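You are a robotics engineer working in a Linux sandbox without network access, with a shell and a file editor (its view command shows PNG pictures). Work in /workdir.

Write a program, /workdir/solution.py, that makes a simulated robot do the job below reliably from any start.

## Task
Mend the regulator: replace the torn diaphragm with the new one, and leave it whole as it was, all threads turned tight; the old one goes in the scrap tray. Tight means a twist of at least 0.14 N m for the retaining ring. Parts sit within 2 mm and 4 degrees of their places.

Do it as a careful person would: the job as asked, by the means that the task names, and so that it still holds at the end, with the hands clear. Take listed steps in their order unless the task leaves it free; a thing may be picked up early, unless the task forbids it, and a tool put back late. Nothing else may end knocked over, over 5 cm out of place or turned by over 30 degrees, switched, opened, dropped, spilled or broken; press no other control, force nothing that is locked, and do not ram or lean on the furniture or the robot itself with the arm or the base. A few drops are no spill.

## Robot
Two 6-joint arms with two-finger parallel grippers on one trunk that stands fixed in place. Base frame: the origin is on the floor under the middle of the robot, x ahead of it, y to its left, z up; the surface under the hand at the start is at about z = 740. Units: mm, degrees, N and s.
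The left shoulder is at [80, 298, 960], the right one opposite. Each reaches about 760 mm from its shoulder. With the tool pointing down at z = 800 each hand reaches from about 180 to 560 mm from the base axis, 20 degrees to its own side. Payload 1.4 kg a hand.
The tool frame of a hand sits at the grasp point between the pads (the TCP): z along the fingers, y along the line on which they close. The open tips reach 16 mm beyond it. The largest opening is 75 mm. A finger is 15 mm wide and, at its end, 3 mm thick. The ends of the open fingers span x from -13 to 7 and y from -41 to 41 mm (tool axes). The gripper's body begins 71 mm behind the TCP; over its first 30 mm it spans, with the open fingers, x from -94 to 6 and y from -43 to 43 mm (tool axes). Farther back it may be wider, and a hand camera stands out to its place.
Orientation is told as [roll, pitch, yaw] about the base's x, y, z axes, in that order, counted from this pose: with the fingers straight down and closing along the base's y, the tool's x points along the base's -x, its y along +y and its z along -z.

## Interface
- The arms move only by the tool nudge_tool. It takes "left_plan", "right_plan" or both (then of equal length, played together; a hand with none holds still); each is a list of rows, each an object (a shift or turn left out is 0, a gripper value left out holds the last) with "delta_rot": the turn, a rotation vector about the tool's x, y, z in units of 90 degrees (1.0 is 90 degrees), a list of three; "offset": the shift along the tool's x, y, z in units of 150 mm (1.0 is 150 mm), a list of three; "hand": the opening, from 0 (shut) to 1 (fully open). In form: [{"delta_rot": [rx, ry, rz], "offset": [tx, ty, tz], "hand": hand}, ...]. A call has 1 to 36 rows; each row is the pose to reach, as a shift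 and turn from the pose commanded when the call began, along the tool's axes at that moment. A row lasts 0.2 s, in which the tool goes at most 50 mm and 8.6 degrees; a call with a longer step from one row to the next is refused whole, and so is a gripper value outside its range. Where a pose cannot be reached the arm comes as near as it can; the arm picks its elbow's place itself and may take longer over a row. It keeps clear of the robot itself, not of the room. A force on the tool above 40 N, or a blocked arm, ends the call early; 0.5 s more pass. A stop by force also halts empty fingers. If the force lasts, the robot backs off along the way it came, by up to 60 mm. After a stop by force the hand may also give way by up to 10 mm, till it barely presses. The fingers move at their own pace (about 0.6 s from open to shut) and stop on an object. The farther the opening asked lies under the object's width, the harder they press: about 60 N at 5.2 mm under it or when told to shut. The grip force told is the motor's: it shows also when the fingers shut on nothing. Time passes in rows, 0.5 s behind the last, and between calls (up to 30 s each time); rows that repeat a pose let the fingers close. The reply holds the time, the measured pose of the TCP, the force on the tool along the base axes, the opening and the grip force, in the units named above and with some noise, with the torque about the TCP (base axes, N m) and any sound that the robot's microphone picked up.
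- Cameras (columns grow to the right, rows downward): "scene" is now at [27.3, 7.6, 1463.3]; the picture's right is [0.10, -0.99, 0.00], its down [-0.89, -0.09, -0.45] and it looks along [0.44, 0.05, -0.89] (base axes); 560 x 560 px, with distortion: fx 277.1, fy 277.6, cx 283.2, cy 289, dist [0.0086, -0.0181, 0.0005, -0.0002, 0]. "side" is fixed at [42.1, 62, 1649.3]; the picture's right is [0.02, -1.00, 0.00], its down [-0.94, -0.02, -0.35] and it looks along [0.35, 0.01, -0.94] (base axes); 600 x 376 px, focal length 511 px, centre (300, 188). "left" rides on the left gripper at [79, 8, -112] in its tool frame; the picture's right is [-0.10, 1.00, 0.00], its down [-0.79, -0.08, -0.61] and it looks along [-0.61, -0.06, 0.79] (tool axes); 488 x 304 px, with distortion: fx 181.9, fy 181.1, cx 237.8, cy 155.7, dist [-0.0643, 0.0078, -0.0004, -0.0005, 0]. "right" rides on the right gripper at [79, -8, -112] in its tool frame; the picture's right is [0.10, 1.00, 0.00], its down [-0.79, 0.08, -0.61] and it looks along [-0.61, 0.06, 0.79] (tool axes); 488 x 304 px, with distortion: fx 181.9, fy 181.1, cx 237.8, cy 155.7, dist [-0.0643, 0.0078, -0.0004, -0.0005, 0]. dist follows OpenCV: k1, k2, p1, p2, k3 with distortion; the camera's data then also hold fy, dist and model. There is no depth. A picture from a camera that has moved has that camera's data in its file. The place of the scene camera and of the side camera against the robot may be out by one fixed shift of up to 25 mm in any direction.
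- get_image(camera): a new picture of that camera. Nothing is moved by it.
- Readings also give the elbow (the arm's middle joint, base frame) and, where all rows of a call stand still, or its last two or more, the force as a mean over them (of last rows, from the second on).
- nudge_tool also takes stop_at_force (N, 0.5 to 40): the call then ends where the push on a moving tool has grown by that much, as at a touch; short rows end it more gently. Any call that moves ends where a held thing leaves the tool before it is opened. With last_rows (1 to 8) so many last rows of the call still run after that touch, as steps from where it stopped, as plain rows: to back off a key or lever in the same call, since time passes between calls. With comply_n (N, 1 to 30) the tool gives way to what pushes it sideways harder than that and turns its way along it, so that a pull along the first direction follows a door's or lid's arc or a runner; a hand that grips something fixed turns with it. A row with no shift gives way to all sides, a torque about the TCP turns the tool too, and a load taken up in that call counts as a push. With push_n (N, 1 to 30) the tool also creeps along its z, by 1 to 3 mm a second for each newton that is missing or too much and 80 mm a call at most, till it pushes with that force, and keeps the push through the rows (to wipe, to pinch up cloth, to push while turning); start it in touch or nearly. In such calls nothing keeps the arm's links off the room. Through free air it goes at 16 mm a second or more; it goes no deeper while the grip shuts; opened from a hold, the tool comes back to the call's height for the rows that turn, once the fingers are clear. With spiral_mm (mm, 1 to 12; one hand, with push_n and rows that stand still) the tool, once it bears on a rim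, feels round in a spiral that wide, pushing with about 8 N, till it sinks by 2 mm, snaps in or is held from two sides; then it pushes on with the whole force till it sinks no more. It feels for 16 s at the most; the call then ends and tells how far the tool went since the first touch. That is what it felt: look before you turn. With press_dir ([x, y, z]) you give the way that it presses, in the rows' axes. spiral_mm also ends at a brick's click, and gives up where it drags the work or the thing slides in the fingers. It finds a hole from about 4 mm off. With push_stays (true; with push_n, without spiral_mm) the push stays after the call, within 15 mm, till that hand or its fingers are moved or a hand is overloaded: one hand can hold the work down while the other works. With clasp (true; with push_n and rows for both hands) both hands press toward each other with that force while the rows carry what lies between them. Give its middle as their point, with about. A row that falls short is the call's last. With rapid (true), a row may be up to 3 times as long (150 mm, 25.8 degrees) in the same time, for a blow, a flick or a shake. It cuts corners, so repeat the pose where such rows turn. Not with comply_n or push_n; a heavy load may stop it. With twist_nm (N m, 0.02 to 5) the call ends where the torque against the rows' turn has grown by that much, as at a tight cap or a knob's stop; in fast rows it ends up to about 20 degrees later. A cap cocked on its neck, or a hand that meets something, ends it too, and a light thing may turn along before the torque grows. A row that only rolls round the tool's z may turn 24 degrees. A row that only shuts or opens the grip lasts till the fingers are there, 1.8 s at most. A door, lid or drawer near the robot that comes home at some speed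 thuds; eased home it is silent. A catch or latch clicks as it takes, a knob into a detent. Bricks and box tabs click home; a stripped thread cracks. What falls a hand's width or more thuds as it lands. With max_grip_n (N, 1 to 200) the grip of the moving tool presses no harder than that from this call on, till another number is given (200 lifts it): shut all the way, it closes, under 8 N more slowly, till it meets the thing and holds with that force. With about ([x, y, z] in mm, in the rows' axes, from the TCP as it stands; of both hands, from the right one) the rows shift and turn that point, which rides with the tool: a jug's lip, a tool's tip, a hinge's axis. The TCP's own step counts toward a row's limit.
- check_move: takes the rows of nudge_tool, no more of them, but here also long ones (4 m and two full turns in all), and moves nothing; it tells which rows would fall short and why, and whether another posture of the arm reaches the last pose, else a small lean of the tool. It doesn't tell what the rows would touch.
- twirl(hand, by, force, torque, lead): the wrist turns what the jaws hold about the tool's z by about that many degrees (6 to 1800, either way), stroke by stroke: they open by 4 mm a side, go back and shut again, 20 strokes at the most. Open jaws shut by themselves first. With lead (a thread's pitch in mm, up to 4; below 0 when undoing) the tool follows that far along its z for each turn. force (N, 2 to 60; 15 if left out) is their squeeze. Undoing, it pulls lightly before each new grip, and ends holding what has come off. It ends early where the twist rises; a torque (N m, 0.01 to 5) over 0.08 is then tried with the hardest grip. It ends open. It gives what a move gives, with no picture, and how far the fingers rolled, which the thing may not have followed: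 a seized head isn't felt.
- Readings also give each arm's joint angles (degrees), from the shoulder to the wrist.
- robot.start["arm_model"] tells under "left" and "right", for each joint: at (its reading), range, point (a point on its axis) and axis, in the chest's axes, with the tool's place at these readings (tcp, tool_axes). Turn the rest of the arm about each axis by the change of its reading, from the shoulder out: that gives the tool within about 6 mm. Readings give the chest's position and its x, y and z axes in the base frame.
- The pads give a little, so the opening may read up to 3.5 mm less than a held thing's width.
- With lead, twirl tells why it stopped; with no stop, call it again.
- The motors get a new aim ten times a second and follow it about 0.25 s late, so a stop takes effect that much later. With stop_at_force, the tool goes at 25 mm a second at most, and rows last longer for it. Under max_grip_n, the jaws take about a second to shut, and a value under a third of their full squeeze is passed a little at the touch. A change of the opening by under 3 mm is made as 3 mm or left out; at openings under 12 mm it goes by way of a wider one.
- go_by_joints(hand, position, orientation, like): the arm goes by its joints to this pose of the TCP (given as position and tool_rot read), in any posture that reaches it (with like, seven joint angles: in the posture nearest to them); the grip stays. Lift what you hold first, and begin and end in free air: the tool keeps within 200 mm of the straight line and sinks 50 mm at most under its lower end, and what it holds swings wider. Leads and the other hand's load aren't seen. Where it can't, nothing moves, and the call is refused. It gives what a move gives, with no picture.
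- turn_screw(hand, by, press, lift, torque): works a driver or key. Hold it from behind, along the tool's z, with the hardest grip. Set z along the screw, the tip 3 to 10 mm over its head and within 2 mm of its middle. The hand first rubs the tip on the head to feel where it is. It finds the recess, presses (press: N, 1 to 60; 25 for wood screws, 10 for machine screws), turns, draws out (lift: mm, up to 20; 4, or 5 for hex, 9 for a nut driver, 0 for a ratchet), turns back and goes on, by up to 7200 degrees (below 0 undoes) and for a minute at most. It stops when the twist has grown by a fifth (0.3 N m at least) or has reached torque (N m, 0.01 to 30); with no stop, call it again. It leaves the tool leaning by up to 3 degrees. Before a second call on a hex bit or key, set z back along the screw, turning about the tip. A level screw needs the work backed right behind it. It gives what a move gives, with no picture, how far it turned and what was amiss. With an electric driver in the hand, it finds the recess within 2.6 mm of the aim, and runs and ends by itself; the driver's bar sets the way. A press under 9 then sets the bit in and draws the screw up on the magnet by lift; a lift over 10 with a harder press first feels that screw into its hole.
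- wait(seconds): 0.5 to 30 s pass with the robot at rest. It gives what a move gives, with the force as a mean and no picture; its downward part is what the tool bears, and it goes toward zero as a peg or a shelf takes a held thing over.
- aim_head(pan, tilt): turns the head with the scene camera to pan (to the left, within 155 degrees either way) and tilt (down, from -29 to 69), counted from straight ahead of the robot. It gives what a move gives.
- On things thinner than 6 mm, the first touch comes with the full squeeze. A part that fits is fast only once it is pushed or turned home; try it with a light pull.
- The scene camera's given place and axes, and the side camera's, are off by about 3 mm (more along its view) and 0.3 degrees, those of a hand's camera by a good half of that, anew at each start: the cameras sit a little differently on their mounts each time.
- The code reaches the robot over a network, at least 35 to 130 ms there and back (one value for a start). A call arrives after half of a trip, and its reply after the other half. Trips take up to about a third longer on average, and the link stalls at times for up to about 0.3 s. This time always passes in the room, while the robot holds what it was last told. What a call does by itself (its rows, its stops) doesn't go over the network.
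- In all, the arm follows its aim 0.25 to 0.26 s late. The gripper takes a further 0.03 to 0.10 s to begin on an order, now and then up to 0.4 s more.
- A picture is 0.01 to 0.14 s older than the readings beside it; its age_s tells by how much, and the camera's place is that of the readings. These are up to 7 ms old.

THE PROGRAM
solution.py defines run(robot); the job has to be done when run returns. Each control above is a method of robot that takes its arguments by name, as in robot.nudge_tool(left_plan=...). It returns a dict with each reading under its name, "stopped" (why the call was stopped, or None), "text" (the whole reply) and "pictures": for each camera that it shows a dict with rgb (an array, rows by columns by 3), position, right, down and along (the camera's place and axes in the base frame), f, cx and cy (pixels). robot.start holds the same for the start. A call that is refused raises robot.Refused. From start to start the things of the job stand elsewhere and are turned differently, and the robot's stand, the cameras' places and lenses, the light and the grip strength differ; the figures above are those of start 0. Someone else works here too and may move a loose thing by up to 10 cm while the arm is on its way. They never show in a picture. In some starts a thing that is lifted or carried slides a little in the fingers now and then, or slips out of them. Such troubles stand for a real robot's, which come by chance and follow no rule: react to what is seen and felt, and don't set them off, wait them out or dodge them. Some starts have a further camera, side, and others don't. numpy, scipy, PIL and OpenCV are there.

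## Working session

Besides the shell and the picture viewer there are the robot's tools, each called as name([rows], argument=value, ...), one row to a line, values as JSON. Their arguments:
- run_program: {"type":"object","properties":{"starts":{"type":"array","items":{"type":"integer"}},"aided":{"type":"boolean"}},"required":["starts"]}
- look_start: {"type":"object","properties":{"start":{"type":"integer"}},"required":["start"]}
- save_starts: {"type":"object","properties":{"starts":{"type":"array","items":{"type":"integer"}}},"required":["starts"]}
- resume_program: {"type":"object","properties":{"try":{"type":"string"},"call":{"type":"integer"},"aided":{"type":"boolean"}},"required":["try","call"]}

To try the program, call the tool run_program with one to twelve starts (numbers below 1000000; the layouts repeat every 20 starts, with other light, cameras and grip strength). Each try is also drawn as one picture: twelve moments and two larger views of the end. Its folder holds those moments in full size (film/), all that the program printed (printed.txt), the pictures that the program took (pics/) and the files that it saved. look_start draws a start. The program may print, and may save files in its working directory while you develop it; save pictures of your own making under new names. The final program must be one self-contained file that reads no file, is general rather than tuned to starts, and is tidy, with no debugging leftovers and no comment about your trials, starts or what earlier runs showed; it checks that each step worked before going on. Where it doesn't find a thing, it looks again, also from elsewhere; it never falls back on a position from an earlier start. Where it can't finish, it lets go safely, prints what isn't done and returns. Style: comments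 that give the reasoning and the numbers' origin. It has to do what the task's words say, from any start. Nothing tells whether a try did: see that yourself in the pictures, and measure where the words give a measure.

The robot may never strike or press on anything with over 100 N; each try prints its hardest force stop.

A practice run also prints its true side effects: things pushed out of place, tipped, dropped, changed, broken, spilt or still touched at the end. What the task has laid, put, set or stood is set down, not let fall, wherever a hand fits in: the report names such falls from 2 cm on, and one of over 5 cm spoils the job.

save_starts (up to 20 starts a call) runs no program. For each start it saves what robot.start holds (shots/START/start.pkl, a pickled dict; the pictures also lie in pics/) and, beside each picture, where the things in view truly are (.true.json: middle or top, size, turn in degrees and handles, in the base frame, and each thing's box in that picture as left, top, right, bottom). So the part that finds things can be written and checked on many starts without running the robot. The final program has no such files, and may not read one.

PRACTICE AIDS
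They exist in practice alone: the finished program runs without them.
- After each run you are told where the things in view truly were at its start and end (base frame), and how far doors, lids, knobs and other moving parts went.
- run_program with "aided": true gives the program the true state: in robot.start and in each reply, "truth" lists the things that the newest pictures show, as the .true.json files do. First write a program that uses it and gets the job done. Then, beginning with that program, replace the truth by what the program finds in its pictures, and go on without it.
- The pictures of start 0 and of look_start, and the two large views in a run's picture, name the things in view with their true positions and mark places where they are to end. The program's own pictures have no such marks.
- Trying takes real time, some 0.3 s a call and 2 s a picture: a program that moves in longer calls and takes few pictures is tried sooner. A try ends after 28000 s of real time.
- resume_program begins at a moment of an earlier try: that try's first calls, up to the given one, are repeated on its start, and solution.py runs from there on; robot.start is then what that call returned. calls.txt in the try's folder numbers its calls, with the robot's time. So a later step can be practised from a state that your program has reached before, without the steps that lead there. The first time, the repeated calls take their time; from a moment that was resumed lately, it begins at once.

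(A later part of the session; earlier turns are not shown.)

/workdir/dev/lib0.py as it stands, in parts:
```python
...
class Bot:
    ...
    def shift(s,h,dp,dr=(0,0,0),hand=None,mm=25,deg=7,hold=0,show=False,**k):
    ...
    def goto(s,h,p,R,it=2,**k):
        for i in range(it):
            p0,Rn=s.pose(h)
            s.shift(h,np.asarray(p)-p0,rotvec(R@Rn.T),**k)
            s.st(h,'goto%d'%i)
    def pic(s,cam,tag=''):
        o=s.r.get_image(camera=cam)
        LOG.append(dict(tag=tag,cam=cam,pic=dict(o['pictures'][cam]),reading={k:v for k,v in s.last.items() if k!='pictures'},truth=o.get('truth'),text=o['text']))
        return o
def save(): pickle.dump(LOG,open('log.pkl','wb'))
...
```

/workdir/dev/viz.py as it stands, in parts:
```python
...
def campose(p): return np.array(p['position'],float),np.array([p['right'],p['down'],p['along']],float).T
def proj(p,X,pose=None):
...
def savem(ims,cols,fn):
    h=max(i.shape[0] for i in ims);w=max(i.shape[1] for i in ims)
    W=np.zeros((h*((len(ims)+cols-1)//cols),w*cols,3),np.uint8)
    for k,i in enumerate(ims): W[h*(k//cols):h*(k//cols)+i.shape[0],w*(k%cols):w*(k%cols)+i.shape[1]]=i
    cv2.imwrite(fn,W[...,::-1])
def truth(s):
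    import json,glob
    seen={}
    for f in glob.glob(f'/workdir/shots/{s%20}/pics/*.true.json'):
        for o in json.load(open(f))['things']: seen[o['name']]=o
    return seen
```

View /workdir/tmp/a.png

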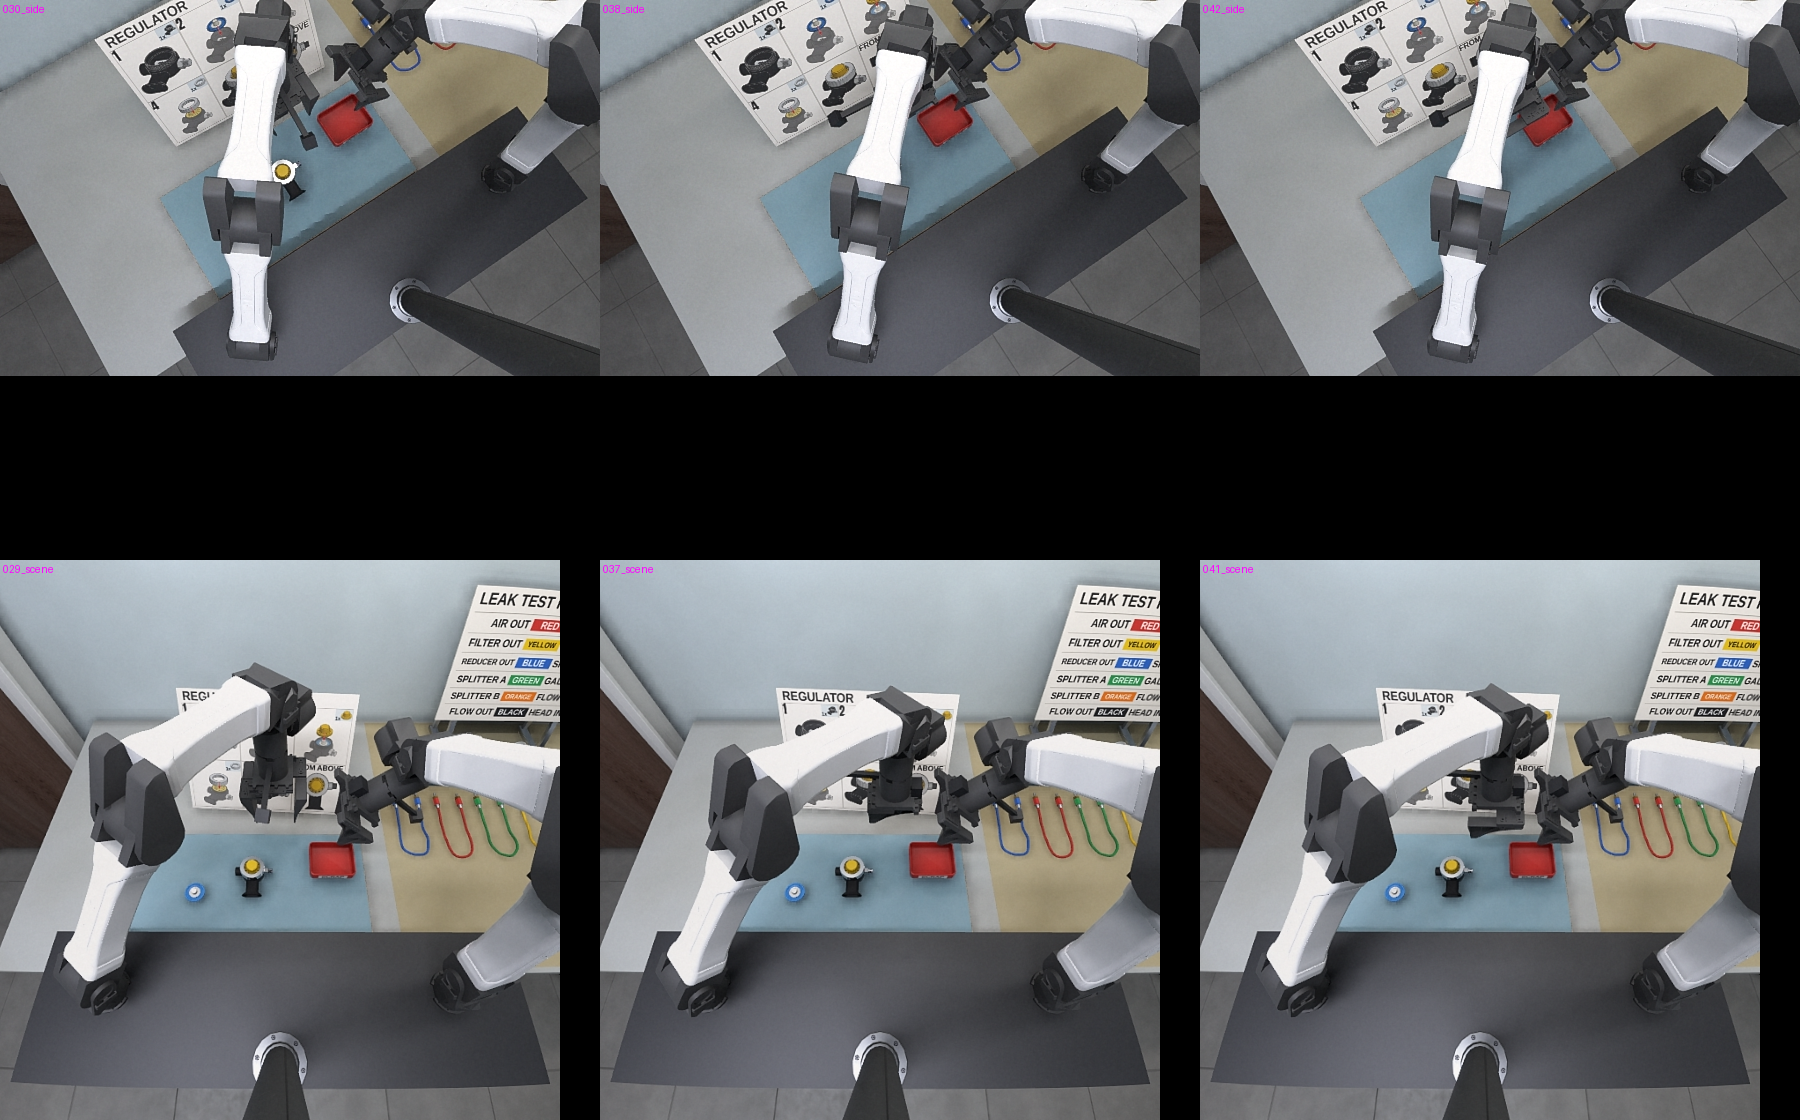

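View /workdir/runs/004_start17/film.png

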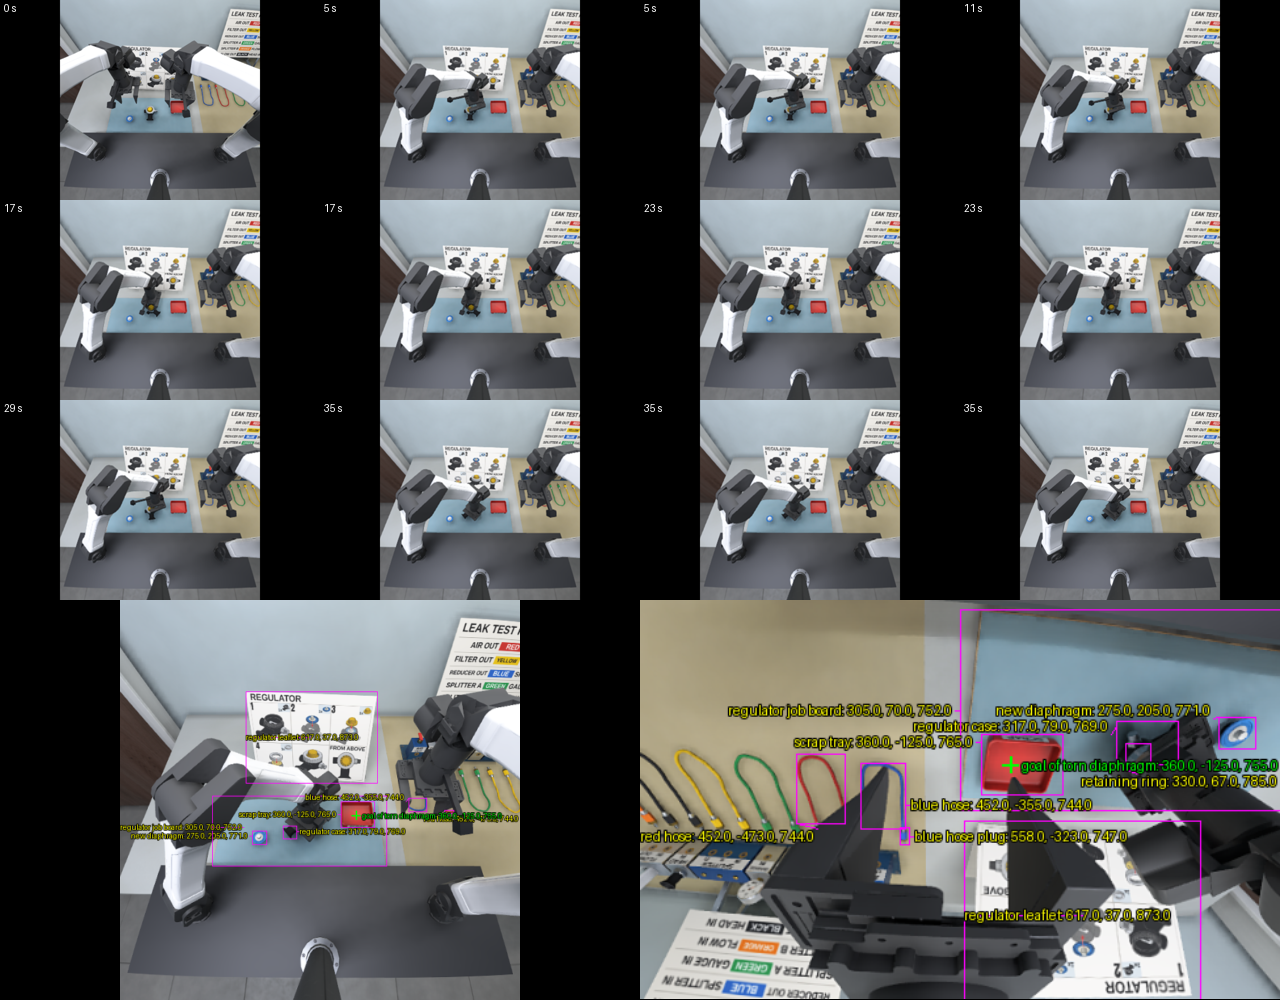

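```bash
cd /workdir; cat > dev/ik.py <<'EOF'
import numpy as np
from scipy.spatial.transform import Rotation as Rot
R0=np.diag([-1.,1.,-1.])
def rot(v): return Rot.from_rotvec(np.radians(np.asarray(v,float))).as_matrix()
def down(yaw,tilt=0): return rot([0,0,yaw])@R0@rot([0,tilt,0])
L1,L2=264.,np.hypot(245,60)
def ik(h,p,R):
    s=1 if h=='left' else -1
    P5=np.asarray(p,float)+R@[-44,0,-166.3]
    b=np.arctan2(P5[1]-300*s,P5[0]-60)
    u=np.array([np.cos(b),np.sin(b),0]);n=np.array([-u[1],u[0],0]);z=R[:,2]
    side=np.arcsin(np.clip(z@n,-1,1)); d=z-(z@n)*n; d/=np.linalg.norm(d)
    W=P5-73.9*d
    r=(W-[60,300*s,0])@u-20; hgt=W[2]-960; D=np.hypot(r,hgt)
    Dc=min(D,L1+L2-1e-6)
    a=np.arctan2(hgt,r)+np.arccos((L1**2+Dc**2-L2**2)/(2*L1*Dc))
    q2=90-np.degrees(a)
    bend=180-np.degrees(np.arccos((L1**2+L2**2-Dc**2)/(2*L1*L2)))
    q3=bend+13.76
    pitch=np.degrees(np.arctan2(-d@u,-d[2]))
    q4=pitch-q2-q3+180
    x0=np.cross(n,d)
    q6=np.degrees(np.arctan2(np.cross(x0,R[:,0])@-z,x0@R[:,0]))*s
    E=np.array([60,300*s,960])+u*(20+L1*np.cos(a))+np.array([0,0,L1*np.sin(a)])
    return np.array([-s*np.degrees(b),q2,q3,q4,90+s*np.degrees(side),q6]),L1+L2-D,(E,W,P5)
if __name__=='__main__':
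    np.set_printoptions(precision=1,suppress=True)
    for h,p,e in (('left',[325.4,60,835.2],[-0.3,-39.9,-119.7]),('right',[329.7,77.8,877.3],[0.4,-44.7,89.5]),('right',[336.5,79.5,842.4],[0.3,-45.7,45.0]),('left',[378.7,7.2,932.5],[-1.1,-.1,.2])):
        print(ik(h,p,Rot.from_euler('xyz',e,degrees=True).as_matrix()@R0)[:2])
    for R in (rot([0,0,-30])@rot([90,0,0])@R0, down(60,-90)):
        print(ik('right',[330,20,1150],R)[:2])
EOF
python3 dev/ik.py; cat > dev/e5.py <<'EOF'
def run(robot):
    b=Bot(robot)
    b.goto('left',[300,330,950],down(0),it=1)
    b.goto('right',[330,-80,1050],down(30,-45),it=1)
    for R in (down(60,-90),down(60,-90)@rot([0,0,45]),down(60,-90)@rot([0,0,90])):
        b.goto('right',[330,20,1150],R,it=2)
        for hand in (1,0):
            b.shift('right',[0,0,0],hand=hand,hold=3)
            b.pic('scene')
    b.goto('left',[300,200,1100],down(-90,-60),it=2)
    b.pic('left')
    b.shift('right',[0,0,0],hand=1,hold=3)
    b.pic('left')
    save()
EOF
cat dev/lib0.py dev/e5.py > solution.py
```

```text
(array([ 30.4,  25.9, 109.5,  44.4,  50.1, -89.4]), np.float64(169.8466224125401))
(array([ 47.2,  24.5, 106.1,  13.4,  61.4, -33. ]), np.float64(158.76126659108797))
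(array([ 55.8,  25.2, 117. ,  -7.4,  97.4,   7.6]), np.float64(195.6071205915008))
(array([38.6, 46.9, 49.6, 82.8, 89.2, 38.8]), np.float64(24.971384650279674))
(array([ 34.4, -14.2, 133.1, -28.9,  64.4,  90. ]), np.float64(255.40240631486944))
(array([ 43.3, -19.7, 126.8, -17.1,  73.3,  -0. ]), np.float64(231.1933275484006))
```

run_program(starts=[17])

```text
start 17: the program ran to its end; ended at 30 s after 25 calls; force stops 0; side effects: none; picture: runs/006_start17/film.png
truly, at the start (base frame, mm): new diaphragm middle [275.0, 205.0, 771.0], turned 90.0 degrees; purge cover middle [330.0, 70.0, 792.0], turned -90.0 degrees; retaining ring middle [330.0, 70.0, 785.0], turned -90.0 degrees; scrap top [360.0, -125.0, 755.0], turned -90.0 degrees; regulator case middle [313.0, 68.0, 769.0], turned -90.0 degrees; regulator job board middle [305.0, 70.0, 752.0], turned -90.0 degrees; scrap tray middle [360.0, -125.0, 765.0], turned -90.0 degrees; regulator leaflet middle [617.0, 37.0, 873.0], turned -93.0 degrees; blue hose middle [452.0, -355.0, 744.0]
truly, at the end (base frame, mm): new diaphragm middle [275.0, 205.0, 771.0], turned 90.0 degrees; purge cover middle [330.0, 70.0, 792.0], turned -90.0 degrees; retaining ring middle [330.0, 70.0, 785.0], turned -90.0 degrees; scrap top [360.0, -125.0, 755.0], turned -90.0 degrees; regulator case middle [313.0, 68.0, 769.0], turned -90.0 degrees; regulator job board middle [305.0, 70.0, 752.0], turned -90.0 degrees; scrap tray middle [360.0, -125.0, 765.0], turned -90.0 degrees; regulator leaflet middle [617.0, 37.0, 873.0], turned -93.0 degrees
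goto0 t 2.0 left [299.7, 329.8, 950.8] [0.3, -0.1, 0.1] F [-2.4, 0.0, -0.6] T [0.02, -0.03, 0.07] w 75.1 0.1 q [-5.9, 3.2, 0.0, 108.0, 68.7, 90.3, -5.7] None
goto0 t 4.2 right [329.3, -78.7, 1048.9] [-0.2, -44.5, 29.8] F [1.0, 1.4, 2.2] T [-0.04, 0.02, -0.03] w 75.1 0.0 q [42.6, -12.3, 0.0, 108.3, 40.3, 99.1, 9.2] None
goto0 t 6.4 right [331.1, 17.7, 1152.0] [-178.7, -89.3, -120.9] F [-1.1, -0.3, 1.1] T [-0.04, 0.0, -0.01] w 75.1 0.1 q [42.4, -19.9, 0.0, 127.2, -18.0, 72.0, 0.2] None
goto1 t 7.1 right [329.6, 18.9, 1148.6] [-24.8, -89.8, 84.9] F [0.8, -0.7, -0.9] T [0.03, -0.03, 0.01] w 75.1 0.0 q [43.2, -20.0, 0.0, 127.0, -16.8, 73.1, -0.2] None
goto0 t 12.7 right [328.1, 21.5, 1153.4] [90.3, -45.4, -30.6] F [-0.3, 0.4, -0.9] T [0.01, -0.07, 0.01] w 0.0 43.9 q [37.6, -17.4, 0.0, 127.5, -20.3, 68.0, 44.7] None
goto1 t 13.6 right [330.0, 19.9, 1149.0] [89.7, -44.8, -29.8] F [0.1, -0.5, 0.2] T [-0.03, 0.03, -0.02] w 0.0 44.4 q [36.9, -16.9, 0.0, 127.9, -20.8, 66.9, 45.1] None
goto0 t 19.3 right [330.1, 20.1, 1152.3] [90.0, -0.1, -29.9] F [-0.2, -0.1, 0.0] T [0.01, -0.08, -0.03] w 0.0 38.2 q [34.4, -14.3, 0.0, 132.6, -28.3, 64.3, 89.9] None
goto1 t 20.1 right [330.3, 19.9, 1150.5] [90.0, -0.1, -30.0] F [0.3, -0.2, 0.5] T [0.01, -0.01, -0.01] w 0.0 38.6 q [34.3, -14.3, 0.0, 133.0, -28.7, 64.3, 89.9] None
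goto0 t 27.1 left [299.7, 222.5, 1072.4] [-10.8, -51.0, -67.3] F [-1.2, -0.3, -1.5] T [0.02, 0.01, -0.01] w 75.1 0.1 q [-6.5, -8.0, 0.0, 97.6, 87.3, 38.3, -77.4] None
goto1 t 27.9 left [300.1, 220.7, 1073.9] [-9.9, -51.4, -68.7] F [-1.0, 0.2, -0.8] T [0.01, -0.05, -0.01] w 75.1 0.1 q [-6.2, -8.1, 0.0, 97.4, 87.4, 38.0, -78.0] None
```

```bash
cd /workdir; cat > tmp/o.py <<'EOF'
import sys; sys.path.insert(0,'dev')
from viz import *
from ik import *
L=pickle.load(open('runs/006_start17/log.pkl','rb'))
def rect(e,ax,off,sc=2):
    r=e['reading'];p=np.array(r['right_position']);R=Rot.from_euler('xyz',r['right_tool_rot'],degrees=True).as_matrix()@R0
    a=np.arange(-140,130,1/sc);z=np.arange(-290,40,1/sc)
    A,Z=np.meshgrid(a,z);X=np.zeros(A.shape+(3,));X[...,ax]=A;X[...,2]=Z;X[...,1-ax]=off
    uv=proj(e['pic'],X.reshape(-1,3)@R.T+p).reshape(A.shape+(2,)).astype(np.float32)
    im=cv2.remap(np.ascontiguousarray(e['pic']['rgb']),uv[...,0],uv[...,1],cv2.INTER_CUBIC)
    im=(255*(im/255.)**.6).astype(np.uint8)
    for v in range(-125,130,25):
        cv2.line(im,(int((v+140)*sc),0),(int((v+140)*sc),2000),(255,0,255) if v==0 else (0,200,0),1); cv2.putText(im,str(v),(int((v+140)*sc)-12,10),0,.35,(255,0,0))
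    for v in range(-275,40,25):
        cv2.line(im,(0,int((v+290)*sc)),(2000,int((v+290)*sc)),(255,0,255) if v==0 else (0,200,0),1); cv2.putText(im,str(v),(0,int((v+290)*sc)),0,.35,(255,0,0))
    return im
savem([rect(L[0],1,-44),rect(L[1],1,-44),rect(L[5],0,0)],3,'tmp/a.png')
EOF
python3 tmp/o.py
```

```text
(no output)
```

View /workdir/tmp/a.png

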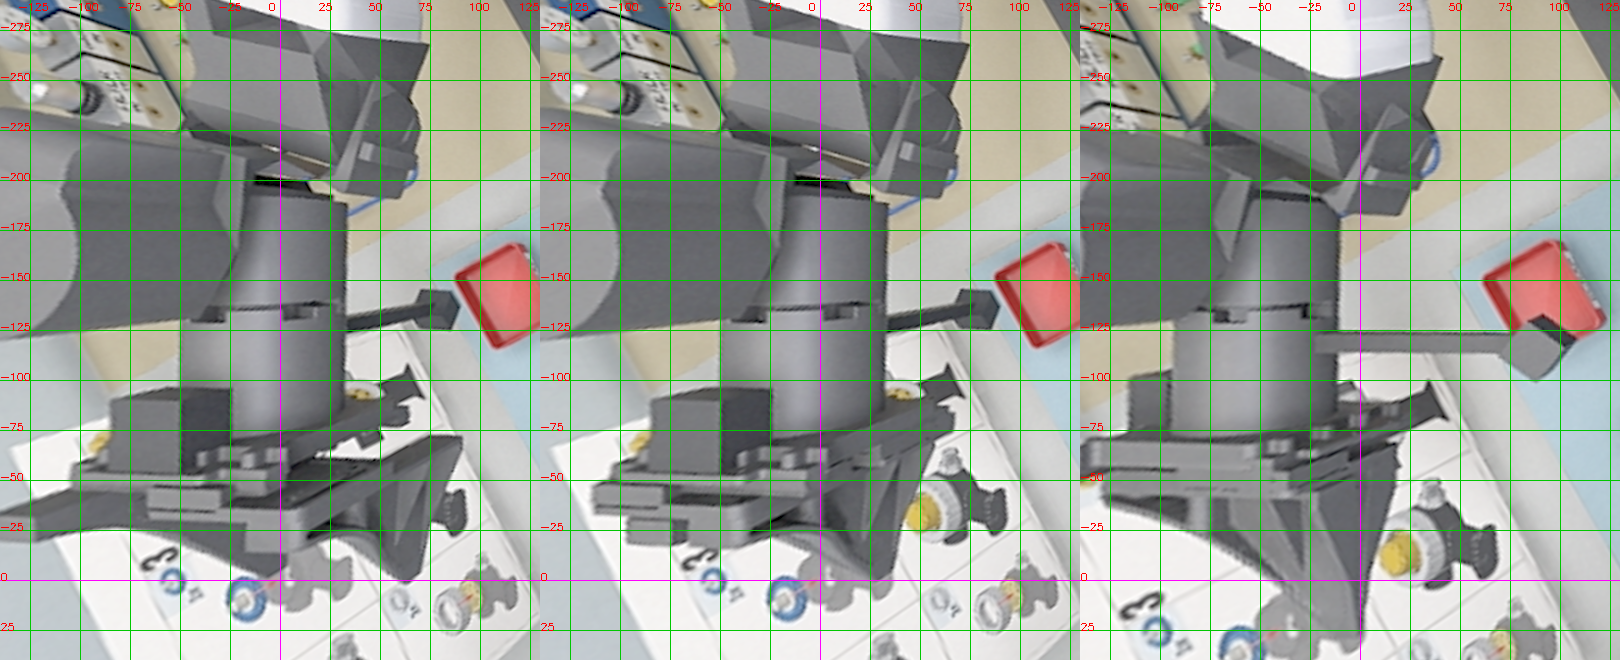

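```bash
cd /workdir; cat >> dev/viz.py <<'EOF'
def rays(p,uv,pose=None):
    t,R=pose or campose(p)
    K=np.array([[p['f'],0,p['cx']],[0,p.get('fy',p['f']),p['cy']],[0,0,1]])
    n=cv2.undistortPointsIter(np.asarray(uv,float).reshape(-1,1,2),K,np.asarray(p.get('dist',[0]*5),float),None,None,(3,50,1e-9)).reshape(-1,2)
    return t,np.c_[n,np.ones(len(n))]@R.T
def onplane(p,uv,v,ax=2,pose=None):
    t,d=rays(p,uv,pose); return t+d*((v-t[ax])/d[:,ax])[:,None]
def toolpose(r,h): return np.array(r[h+'_position']),Rot.from_euler('xyz',r[h+'_tool_rot'],degrees=True).as_matrix()@np.diag([-1.,1,-1])
def incam(e):
    p,R=toolpose(e['reading'],e['cam']);t,C=campose(e['pic']);return R.T@(t-p),R.T@C
def tri(obs):
    A=np.zeros((3,3));b=np.zeros(3)
    for t,d in obs:
        d=d.ravel()/np.linalg.norm(d);M=np.eye(3)-np.outer(d,d);A+=M;b+=M@t
    return np.linalg.solve(A,b)
EOF
cat > tmp/o.py <<'EOF'
import sys; sys.path.insert(0,'dev')
from viz import *
L=pickle.load(open('runs/002_start17/log.pkl','rb'))
e=L[2];pose=incam(e);print(pose)
print('open', onplane(e['pic'],[(115,213),(375,217),(189,134),(285,125),(194,238),(150,215),(157,240),(335,248)],6,0,pose))
e=L[5]
print('shut', onplane(e['pic'],[(236,130),(188,214),(290,215),(155,238),(158,220)],6,0,incam(e)))
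L=pickle.load(open('runs/005_start17/log.pkl','rb'))
sc=[e for e in L if e['cam']=='scene'][0]['pic'];sd=[e for e in L if e['cam']=='side'][0]['pic']
print(tri([rays(sc,[(57,371)]),rays(sd,[(173,330)])]),tri([rays(sc,[(549,523)]),rays(sd,[(587,198)])]))
print(onplane(sc,[(57,371),(280,372),(500,372),(549,523),(11,520)],893))
# rectified top view and side views of the case
ims=[]
def top(p,z,c,sc=4):
    a=np.arange(-75,75,1/sc);Y,X=np.meshgrid(-a,-a)
    uv=proj(p,np.stack([X+c[0],Y+c[1],0*X+z],-1).reshape(-1,3)).reshape(X.shape+(2,)).astype(np.float32)
    im=cv2.remap(np.ascontiguousarray(p['rgb']),uv[...,0],uv[...,1],cv2.INTER_CUBIC);im=(255*(im/255.)**.6).astype(np.uint8)
    for v in range(-70,75,10):
        k=int((v+75)*sc);col=(255,0,255) if v==0 else (0,160,0)
        im[k,::3]=col;im[::3,k]=col
    return im
L2=pickle.load(open('runs/002_start17/log.pkl','rb'))
ims.append(top(L2[1]['pic'],764,(330,70)))
def sideview(p,y,c,sc=4):
    a=np.arange(-75,75,1/sc);X,Z=np.meshgrid(a,-a)
    uv=proj(p,np.stack([X+c[0],0*X+y,Z+771],-1).reshape(-1,3)).reshape(X.shape+(2,)).astype(np.float32)
    im=cv2.remap(np.ascontiguousarray(p['rgb']),uv[...,0],uv[...,1],cv2.INTER_CUBIC);im=(255*(im/255.)**.5).astype(np.uint8)
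    for v in range(-70,75,10):
        k=int((v+75)*sc);col=(255,0,255) if v==0 else (0,160,0)
        im[k,::3]=col;im[::3,k]=col
    return im
ims.append(sideview(L[0]['pic'],70,(330,70)));ims.append(sideview(L[5]['pic'],70,(330,70)))
savem(ims,3,'tmp/a.png')
EOF
python3 tmp/o.py
```

```text
(array([  78.26,    7.46, -112.06]), array([[-0.1 , -0.79, -0.61],
       [ 1.  , -0.08, -0.06],
       [-0.  , -0.61,  0.79]]))
open [[  6.   -63.14 -58.7 ]
 [  6.    59.82 -69.15]
 [  6.   -39.67  15.95]
 [  6.    38.33  17.19]
 [  6.   -18.33 -73.41]
 [  6.   -43.03 -60.7 ]
 [  6.   -34.79 -73.81]
 [  6.    37.7  -80.82]]
shut [[  6.    -0.91  15.01]
 [  6.   -23.34 -61.65]
 [  6.    24.02 -65.28]
 [  6.   -35.76 -73.42]
 [  6.   -37.51 -64.32]]
[161.   435.14 876.14] [ -91.6  -455.89  832.3 ]
[[ 155.07  424.29  893.  ]
 [ 153.51    5.98  893.  ]
 [ 153.46 -406.15  893.  ]
 [ -80.04 -412.43  893.  ]
 [ -76.66  423.66  893.  ]]
```

View /workdir/tmp/a.png

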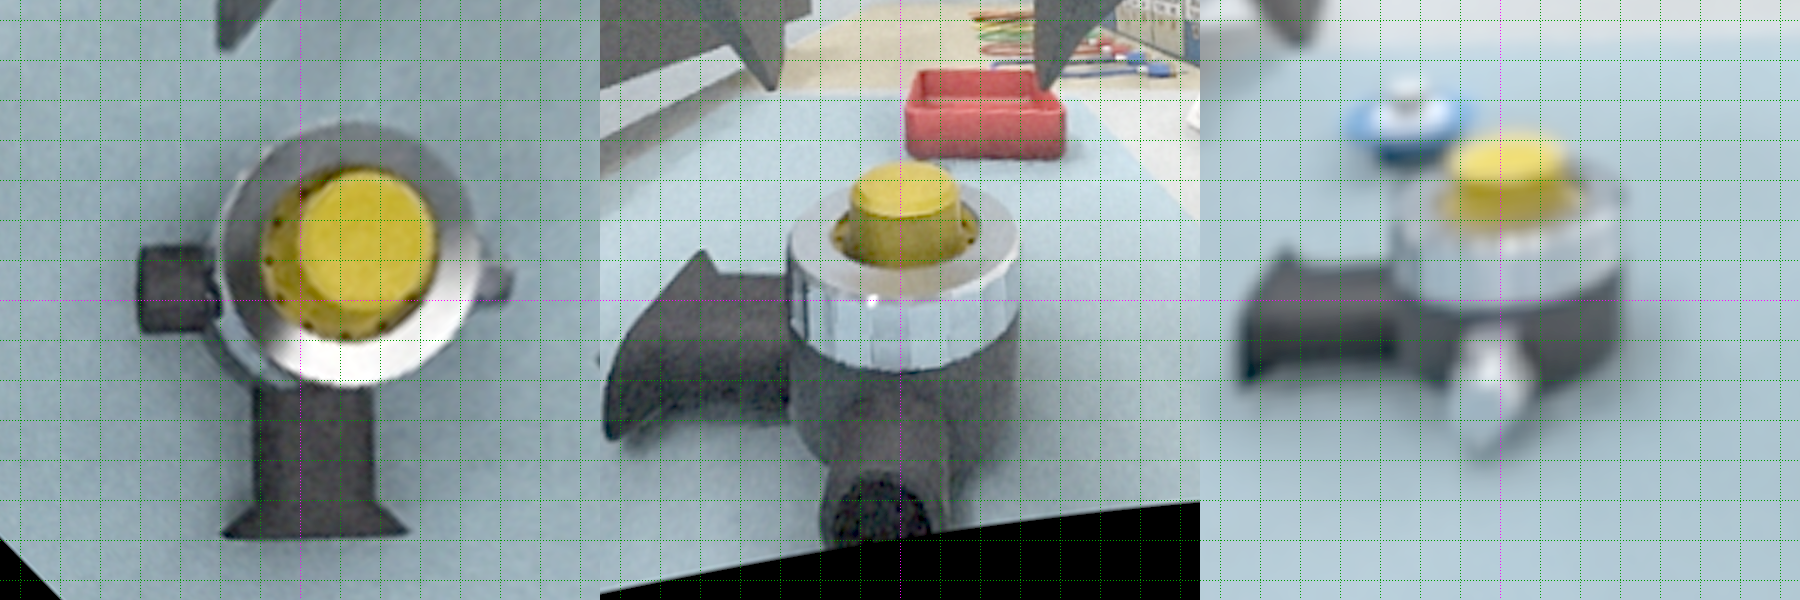

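```bash
cd /workdir; cat > tmp/o.py <<'EOF'
import sys; sys.path.insert(0,'dev')
from viz import *
def at(p,X):
    u,v=np.round(proj(p,X)[0]).astype(int); return np.median(p['rgb'][v-1:v+2,u-1:u+2].reshape(-1,3),0)
def lc(c): c=np.log(c+8.); return np.array([c[2]-c[0],c[1]-(c[0]+c[2])/2])
for s in range(20):
    d=pickle.load(open(f'shots/{s}/start.pkl','rb'));T=truth(s);p=d['pictures']['scene']
    c=np.array(T['retaining ring']['centre'])
    rgb=p['rgb'].astype(float)
    uv=proj(p,np.r_[c[:2],798])[0];u,v=np.round(uv).astype(int)
    w=rgb[v-16:v+17,u-16:u+17];m=(np.minimum(w[...,0],w[...,1])-w[...,2])>50
    yy,xx=np.nonzero(m);X=onplane(p,[(xx.mean()+u-16,yy.mean()+v-16)],798)[0]
    b=at(p,np.r_[c[0]-100,c[1]-60,751]);t=at(p,np.r_[c[0]+135,c[1]+30,740]);y=at(p,np.r_[c[:2],803]+[*(X-c)[:2],0])
    print(s,(X-c)[:2],'board',b,lc(b),'table',t,lc(t),'yellow',y,lc(y))
EOF
python3 tmp/o.py; python3 - <<'EOF'
import sys; sys.path.insert(0,'/workdir/dev')
from viz import *
ims=[]
for s in range(20):
    d=pickle.load(open(f'/workdir/shots/{s}/start.pkl','rb'))
    ims.append(cv2.resize(d['pictures']['left' if s%2 else 'right']['rgb'],None,fx=.7,fy=.7,interpolation=cv2.INTER_AREA))
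savem(ims,5,'/workdir/tmp/a.png')
EOF
```

```text
0 [7.13 4.15] board [126. 163. 181.] [0.34 0.07] table [167. 184. 187.] [0.11 0.04] yellow [235. 213.  65.] [-1.2   0.51]
1 [-0.08 -1.34] board [130. 148. 155.] [0.17 0.04] table [161. 151. 144.] [-0.11 -0.01] yellow [226. 178.  42.] [-1.54  0.54]
2 [ 6.91 -2.39] board [110. 143. 158.] [0.34 0.08] table [159. 171. 172.] [0.07 0.03] yellow [222. 204.  71.] [-1.07  0.45]
3 [ 9.87 -2.05] board [116. 143. 157.] [0.29 0.05] table [130. 142. 146.] [0.11 0.03] yellow [196. 169.  41.] [-1.43  0.57]
4 [13.2 -5.1] board [140. 173. 194.] [0.31 0.05] table [166. 195. 212.] [0.23 0.04] yellow [232. 207.  67.] [-1.16  0.47]
5 [10.69 -2.64] board [164. 188. 195.] [0.17 0.05] table [167. 183. 187.] [0.11 0.03] yellow [255. 219.  68.] [-1.24  0.47]
6 [1.64 2.72] board [128. 159. 182.] [0.33 0.04] table [147. 151. 156.] [ 0.06 -0.  ] yellow [224. 198.  57.] [-1.27  0.52]
7 [13.26  0.89] board [140. 171. 190.] [0.29 0.04] table [154. 177. 189.] [0.2  0.03] yellow [247. 223.  80.] [-1.06  0.43]
8 [ 9.69 11.97] board [137. 160. 174.] [0.23 0.03] table [184. 184. 184.] [0. 0.] yellow [255. 233.  87.] [-1.02  0.42]
9 [12.07  7.56] board [146. 182. 209.] [0.34 0.04] table [146. 173. 193.] [0.27 0.03] yellow [226. 194.  54.] [-1.33  0.52]
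10 [ 9.02 -2.73] board [115. 142. 159.] [0.31 0.05] table [106. 112. 120.] [ 0.12 -0.01] yellow [198. 172.  45.] [-1.36  0.54]
11 [14.34  8.37] board [157. 193. 214.] [0.3  0.05] table [165. 199. 220.] [0.28 0.04] yellow [255. 225.  60.] [-1.35  0.56]
12 [1.28 4.64] board [121. 156. 177.] [0.36 0.06] table [157. 166. 172.] [0.09 0.01] yellow [226. 203.  56.] [-1.3   0.54]
13 [ 4.87 11.19] board [137. 169. 184.] [0.28 0.06] table [149. 156. 155.] [0.04 0.02] yellow [239. 211.  62.] [-1.26  0.51]
14 [ 4.5  -1.09] board [147. 178. 194.] [0.26 0.05] table [175. 179. 184.] [ 0.05 -0.  ] yellow [244. 214.  68.] [-1.2   0.47]
15 [ 4.61 -4.03] board [133. 160. 168.] [0.22 0.06] table [138. 139. 130.] [-0.06  0.04] yellow [213. 185.  61.] [-1.16  0.45]
16 [ 8.05 -0.1 ] board [115. 139. 155.] [0.28 0.04] table [144. 155. 165.] [0.13 0.01] yellow [228. 198.  63.] [-1.2   0.46]
17 [1.02 7.19] board [111. 137. 150.] [0.28 0.06] table [147. 146. 144.] [-0.02  0.  ] yellow [221. 186.  47.] [-1.43  0.55]
18 [16.32  3.25] board [169. 216. 241.] [0.34 0.06] table [174. 218. 242.] [0.32 0.06] yellow [255. 241.  86.] [-1.03  0.46]
19 [5.67 2.96] board [139. 162. 177.] [0.23 0.03] table [179. 176. 175.] [-0.02 -0.01] yellow [244. 213.  74.] [-1.12  0.43]
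```

View /workdir/tmp/a.png

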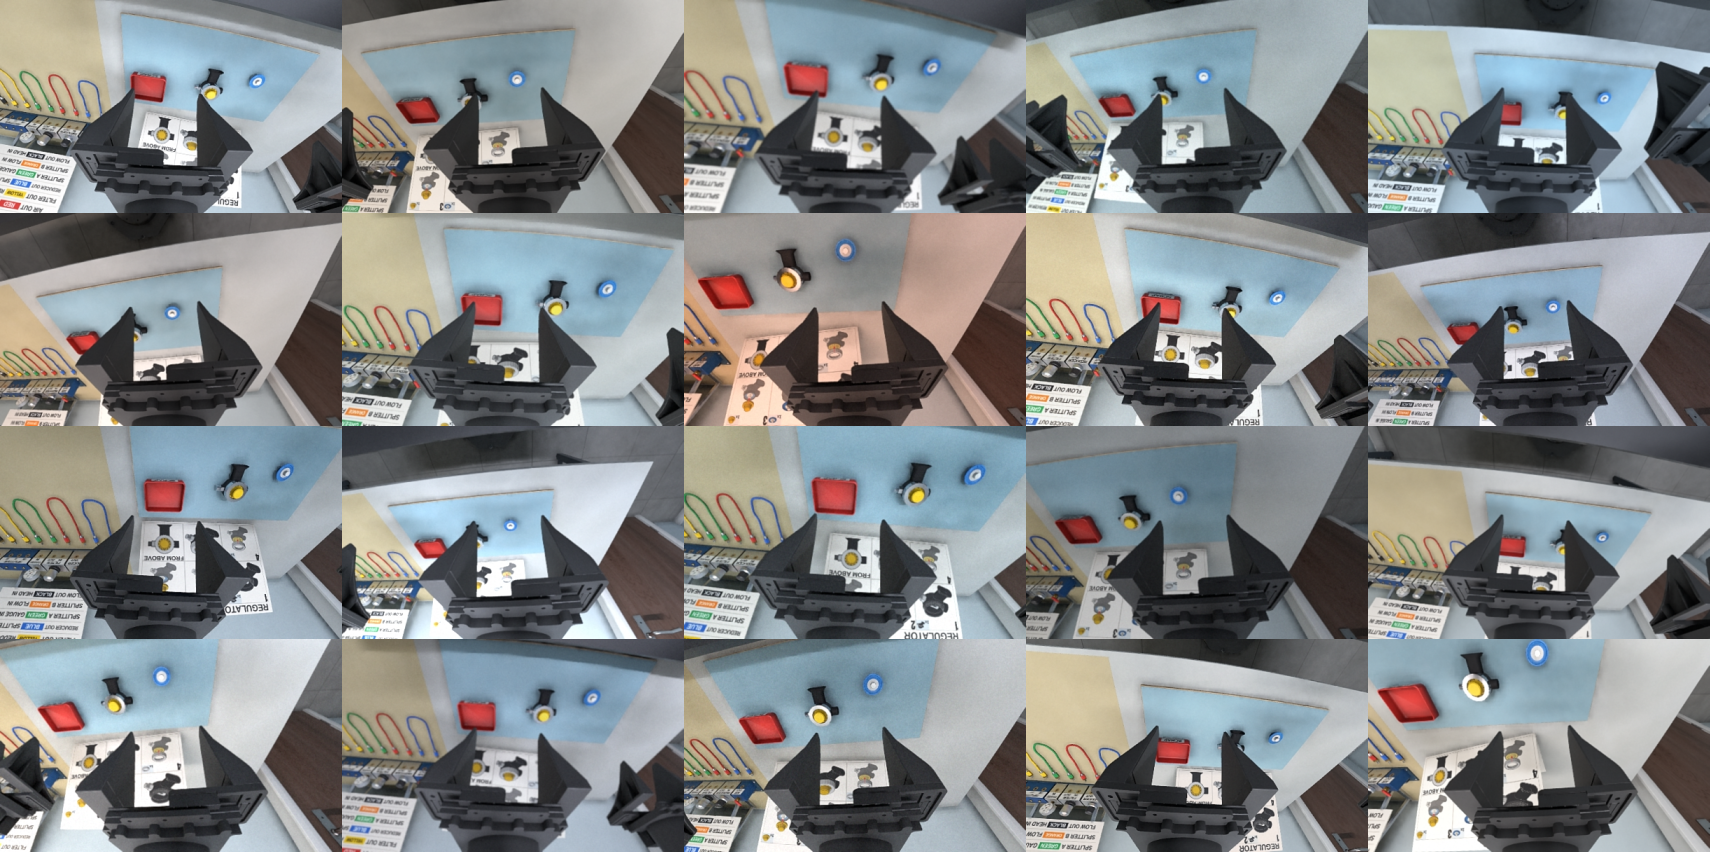

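```bash
cd /workdir; cat > dev/geo.py <<'EOF'
import sys; sys.path.insert(0,'/workdir/dev')
from ik import *
from scipy.spatial import cKDTree
def box(lo,hi,s=8):
    g=[np.linspace(a,b,max(2,int((b-a)/s)+1)) for a,b in zip(lo,hi)]
    P=np.stack(np.meshgrid(*g,indexing='ij'),-1).reshape(-1,3)
    return P[((P==np.array(lo))|(P==np.array(hi))).any(1)]
def cyl(a,b,r,s=12):
    a=np.array(a,float);b=np.array(b,float);d=b-a;u=np.cross(d,[.3,.5,.81]);u/=np.linalg.norm(u);v=np.cross(d,u);v/=np.linalg.norm(v)
    return np.array([a+d*t+r*(np.cos(k)*u+np.sin(k)*v) for t in np.linspace(0,1,int(np.linalg.norm(d)/s)+2) for k in np.linspace(0,6.28,16,endpoint=False)]+[a,b])
def fingers(w):
    P=[]
    for z in np.arange(16,-59,-4.):
        x0=np.interp(-z,[-16,25,58],[-9,-35,-80]);th=np.interp(-z,[-16,0,25,58],[3,5,12,24])
        for x in np.linspace(x0,6,5):
            for s in(1,-1):
                P+= [[x,s*w/2,z],[x,s*(w/2+th),z]]
    return np.array(P)
def body(h,w):
    s=1 if h=='left' else -1; e=max(43,w/2+27)
    return np.vstack([box([-94,-e,-71],[6,e,-56]),box([-94,-43,-101],[6,43,-71]),cyl([-44,0,-101],[-44,0,-195],33),cyl([-15,8*s,-118],[80,8*s,-118],7),box([70,8*s-14,-136],[102,8*s+14,-104])])
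def arm(h,p,R,w):
    q,m,(E,W,P5)=ik(h,p,R)
    d=(P5-W)/73.9;n=np.cross([0,0,1],W-E);n/=np.linalg.norm(n);o=np.cross(n,d)*-1
    return fingers(w)@R.T+p,np.vstack([body(h,w)@R.T+p,cyl(P5+o*30,P5+o*100,33),cyl(W-n*45,W+n*45,36),cyl(W,P5+o*60,30),cyl(E,W,42)]),q,m
LIM=np.array([[-148,173],[-88,118],[2,175],[-88,88],[2,178],[-118,118]])
def jm(q): return np.minimum(q-LIM[:,0],LIM[:,1]-q).min()
def boxd(P,lo,hi): return np.linalg.norm(np.maximum(0,np.maximum(np.array(lo)-P,P-np.array(hi))),axis=1).min()
LAY=[(330,70),(330,20),(330,-30),(380,120),(380,70),(380,-30),(430,20),(480,70),(480,20),(480,-30),(480,-80)]
def bearing(h,c): return np.degrees(np.arctan2(c[1]-(300 if h=='left' else -300),c[0]-60))
def env(P,c):
    return min(boxd(P,[-100,-440,780],[165,440,895]),boxd(P,[c[0]-15,c[1]-250,751],[c[0]+75,c[1]-140,779]),boxd(P,[c[0]-78,c[1]+112,751],[c[0]-32,c[1]+158,778]),boxd(P,[c[0]+145,-600,740],[900,600,1005]))
EOF
cat > tmp/s.py <<'EOF'
import sys; sys.path.insert(0,'dev')
from geo import *
import itertools
np.set_printoptions(precision=0,suppress=True,linewidth=170)
# T = nearer arm; H's tip at radius 40 in direction S; all angles relative to H's bearing, mirrored by side
def evalc(c,Tmid,Ttilt,dS,dA,lean,spin,half=35):
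    T='left' if c[1]>0 else 'right';H='right' if T=='left' else 'left';s=1 if T=='left' else -1
    S=bearing(H,c)+180+s*dS
    tip=np.r_[np.array(c)+40*np.array([np.cos(np.radians(S)),np.sin(np.radians(S))]),757]
    R=rot([0,0,bearing(H,c)+s*(dS+dA)])@R0@rot([0,-lean,0])@rot([0,0,s*spin])
    p=tip-R@[-1.5,0,16]
    f,b,q,m=arm(H,p,R,0)
    tree=cKDTree(np.vstack([f[f[:,2]>785],b]));dm=1e9;tm=1e9;te=1e9;tq=1e9
    for a in (-half,0,half):
        RT=down(bearing(T,c)+s*(Tmid+a),-Ttilt);pt=np.r_[c,780]-RT@[-1.5,0,16]
        f2,b2,q2,m2=arm(T,pt,RT,72)
        dm=min(dm,tree.query(np.vstack([f2,b2]))[0].min());tm=min(tm,m2);te=min(te,env(b2,c));tq=min(tq,jm(q2))
    return np.array([dm,b[:,2].min()-751,env(np.vstack([f,b]),c),jm(q),m,tm,te,tq])
res=[]
for Tmid,dS,dA,lean,spin in itertools.product((-30,0,30),(-30,0,30),(-30,0,30),(45,55),(-90,-60,60,90)):
    r=np.array([evalc(c,Tmid,15,dS,dA,lean,spin) for c in [(330,70),(330,-30),(380,120),(480,20),(480,-80)]]).min(0)
    res.append((min(r[0],r[1],r[2],r[3]*3),(Tmid,dS,dA,lean,spin),r))
res.sort(key=lambda x:-x[0])
print('arm-arm, body over board, env, H joint, H reach, T reach, T env, T joint')
for r in res[:22]: print(r[1],r[2])
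EOF
time python3 tmp/s.py
```

```text
arm-arm, body over board, env, H joint, H reach, T reach, T env, T joint
(-30, 0, 0, 45, -60) [  1.  28.   4.  27. 174.  35.  41.  30.]
(0, 0, 0, 45, -60) [  1.  28.   4.  27. 174.  46.  26.  39.]
(0, 30, 0, 45, -60) [  1.  28.   1.  28. 165.  46.  26.  39.]
(30, 30, 0, 45, -60) [  1.  28.   1.  28. 165.  35.  27.  30.]
(30, 30, 0, 45, 60) [  1.  28.   9.  44. 115.  35.  27.  30.]
(-30, 0, 30, 45, -90) [  2.  27.   1.   1. 188.  35.  41.  30.]
(0, 0, 30, 45, -90) [  1.  27.   1.   1. 188.  46.  26.  39.]
(0, 30, -30, 45, -90) [  1.  27.   2.  25. 184.  46.  26.  39.]
(0, 0, 30, 45, -60) [  1.  28.   5.  28. 173.  46.  26.  39.]
(-30, 30, -30, 45, -90) [  1.  27.   2.  25. 184.  35.  41.  30.]
(30, 30, -30, 45, -90) [  1.  27.   2.  25. 184.  35.  27.  30.]
(-30, 0, 30, 45, -60) [  1.  28.   5.  28. 173.  35.  41.  30.]
(30, 0, 30, 45, -90) [  1.  27.   1.   1. 188.  35.  27.  30.]
(30, 0, 30, 45, -60) [  1.  28.   5.  28. 173.  35.  27.  30.]
(-30, 30, 0, 45, 60) [  1.  28.   9.  44. 115.  35.  41.  30.]
(-30, 0, 30, 45, 90) [  1.  27.   1.  40. 132.  35.  41.  30.]
(0, 0, 30, 45, 90) [  1.  27.   1.  40. 132.  46.  26.  39.]
(30, 0, 30, 45, 90) [  1.  27.   1.  40. 132.  35.  27.  30.]
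(30, 0, 0, 45, -60) [  1.  28.   4.  27. 174.  35.  27.  30.]
(0, 0, 30, 45, 60) [  1.  28.   5.  41. 126.  46.  26.  39.]
(-30, 30, -30, 45, -60) [  1.  28.  17.  28. 170.  35.  41.  30.]
(0, 30, 0, 45, 60) [  0.  28.   9.  44. 115.  46.  26.  39.]
real	0m38.703s
user	0m38.880s
sys	0m0.016s
```

```bash
cd /workdir; cat > tmp/s.py <<'EOF'
import sys; sys.path.insert(0,'dev')
from geo import *
np.set_printoptions(precision=0,suppress=True,linewidth=170)
# absolute angles (for T = left; mirrored otherwise): Tyaw, S = direction of the post from the axis, A = H's approach yaw
def evalc(c,x,half=30,rt=44):
    Tyaw,Ttilt,S,A,lean,spin=x
    T='left' if c[1]>0 else 'right';H='right' if T=='left' else 'left';s=1 if T=='left' else -1
    tip=np.r_[np.array(c)+rt*np.array([np.cos(np.radians(S*s)),np.sin(np.radians(S*s))]),759]
    R=rot([0,0,s*A])@R0@rot([0,-lean,0])@rot([0,0,s*spin])
    p=tip-R@[-1.5,0,16]
    f,b,q,m=arm(H,p,R,0)
    tree=cKDTree(np.vstack([f[f[:,2]>790],b]));dm=1e9;tm=1e9;te=1e9;tq=1e9
    for a in (-half,0,half):
        RT=down(s*(Tyaw+a),-Ttilt);pt=np.r_[c,781]-RT@[-1.5,0,16]
        f2,b2,q2,m2=arm(T,pt,RT,70)
        dm=min(dm,tree.query(np.vstack([f2,b2]),distance_upper_bound=80)[0].min());tm=min(tm,m2);te=min(te,env(b2,c));tq=min(tq,jm(q2))
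    return np.array([dm,b[:,2].min()-751,env(np.vstack([f,b]),c),jm(q),m,tm,te,tq])
def score(x,cs):
    r=np.array([evalc(c,x) for c in cs]).min(0)
    return min(r[0],r[1]*1.7,r[2]*1.3,r[3]*2.5,r[4],r[5],r[6],r[7]*2.5),r
rng=np.random.default_rng(0)
cs=[(330,70),(330,-30),(380,120),(480,20),(480,-80)]
for tilt in (15,25,35):
  for sp in (-75,75,0):
    best=None
    for i in range(40):
        S=rng.uniform(200,290);x=np.array([rng.uniform(-110,0),tilt,S,S-180+rng.uniform(-30,30),rng.uniform(40,58),sp+rng.uniform(-20,20)])
        v=score(x,cs[::3])
        if best is None or v[0]>best[0][0]: best=(v,x)
    best=(score(best[1],cs),best[1])
    for i in range(110):
        x=best[1]+rng.normal(size=6)*[8,0,8,8,3,8]*(1 if i<60 else .4);v=score(x,cs)
        if v[0]>best[0][0]: best=(v,x)
    print(best[1],best[0][1],flush=True)
EOF
time python3 tmp/s.py
```

```text
[-14.  15. 207.  82.  52. -55.] [  4.  21.   4.  22. 179.  41.  26.  35.]
[-111.   15.  255.   60.   39.   91.] [  3.  36.   7.  33. 136.  17.  23.   3.]
[ -1.  15. 230.  72.  47.  -7.] [  2.  15.  13.  30. 150.  36.  26.  31.]
[-90.  25. 239.  76.  42. -74.] [  7.  32.   5.   5. 169.  26.  21.  21.]
[-98.  25. 282.  60.  39.  88.] [ 12.  36.  10.  38. 115.  16.  17.  12.]
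[-104.   25.  264.   65.   50.    3.] [  2.   6.   7.  30. 151.   8.  14.   5.]
[-86.  35. 237.  71.  40. -79.] [ 10.  35.   8.   7. 173.  32.  10.  19.]
[-72.  35. 251.  89.  43.  79.] [20. 30. 15. 48. 70. 59. 25. 34.]
[-59.  35. 240.  77.  51.  12.] [  2.   1.   9.  32. 140.  86.  12.  35.]
real	3m4.896s
user	3m4.980s
sys	0m0.028s
```

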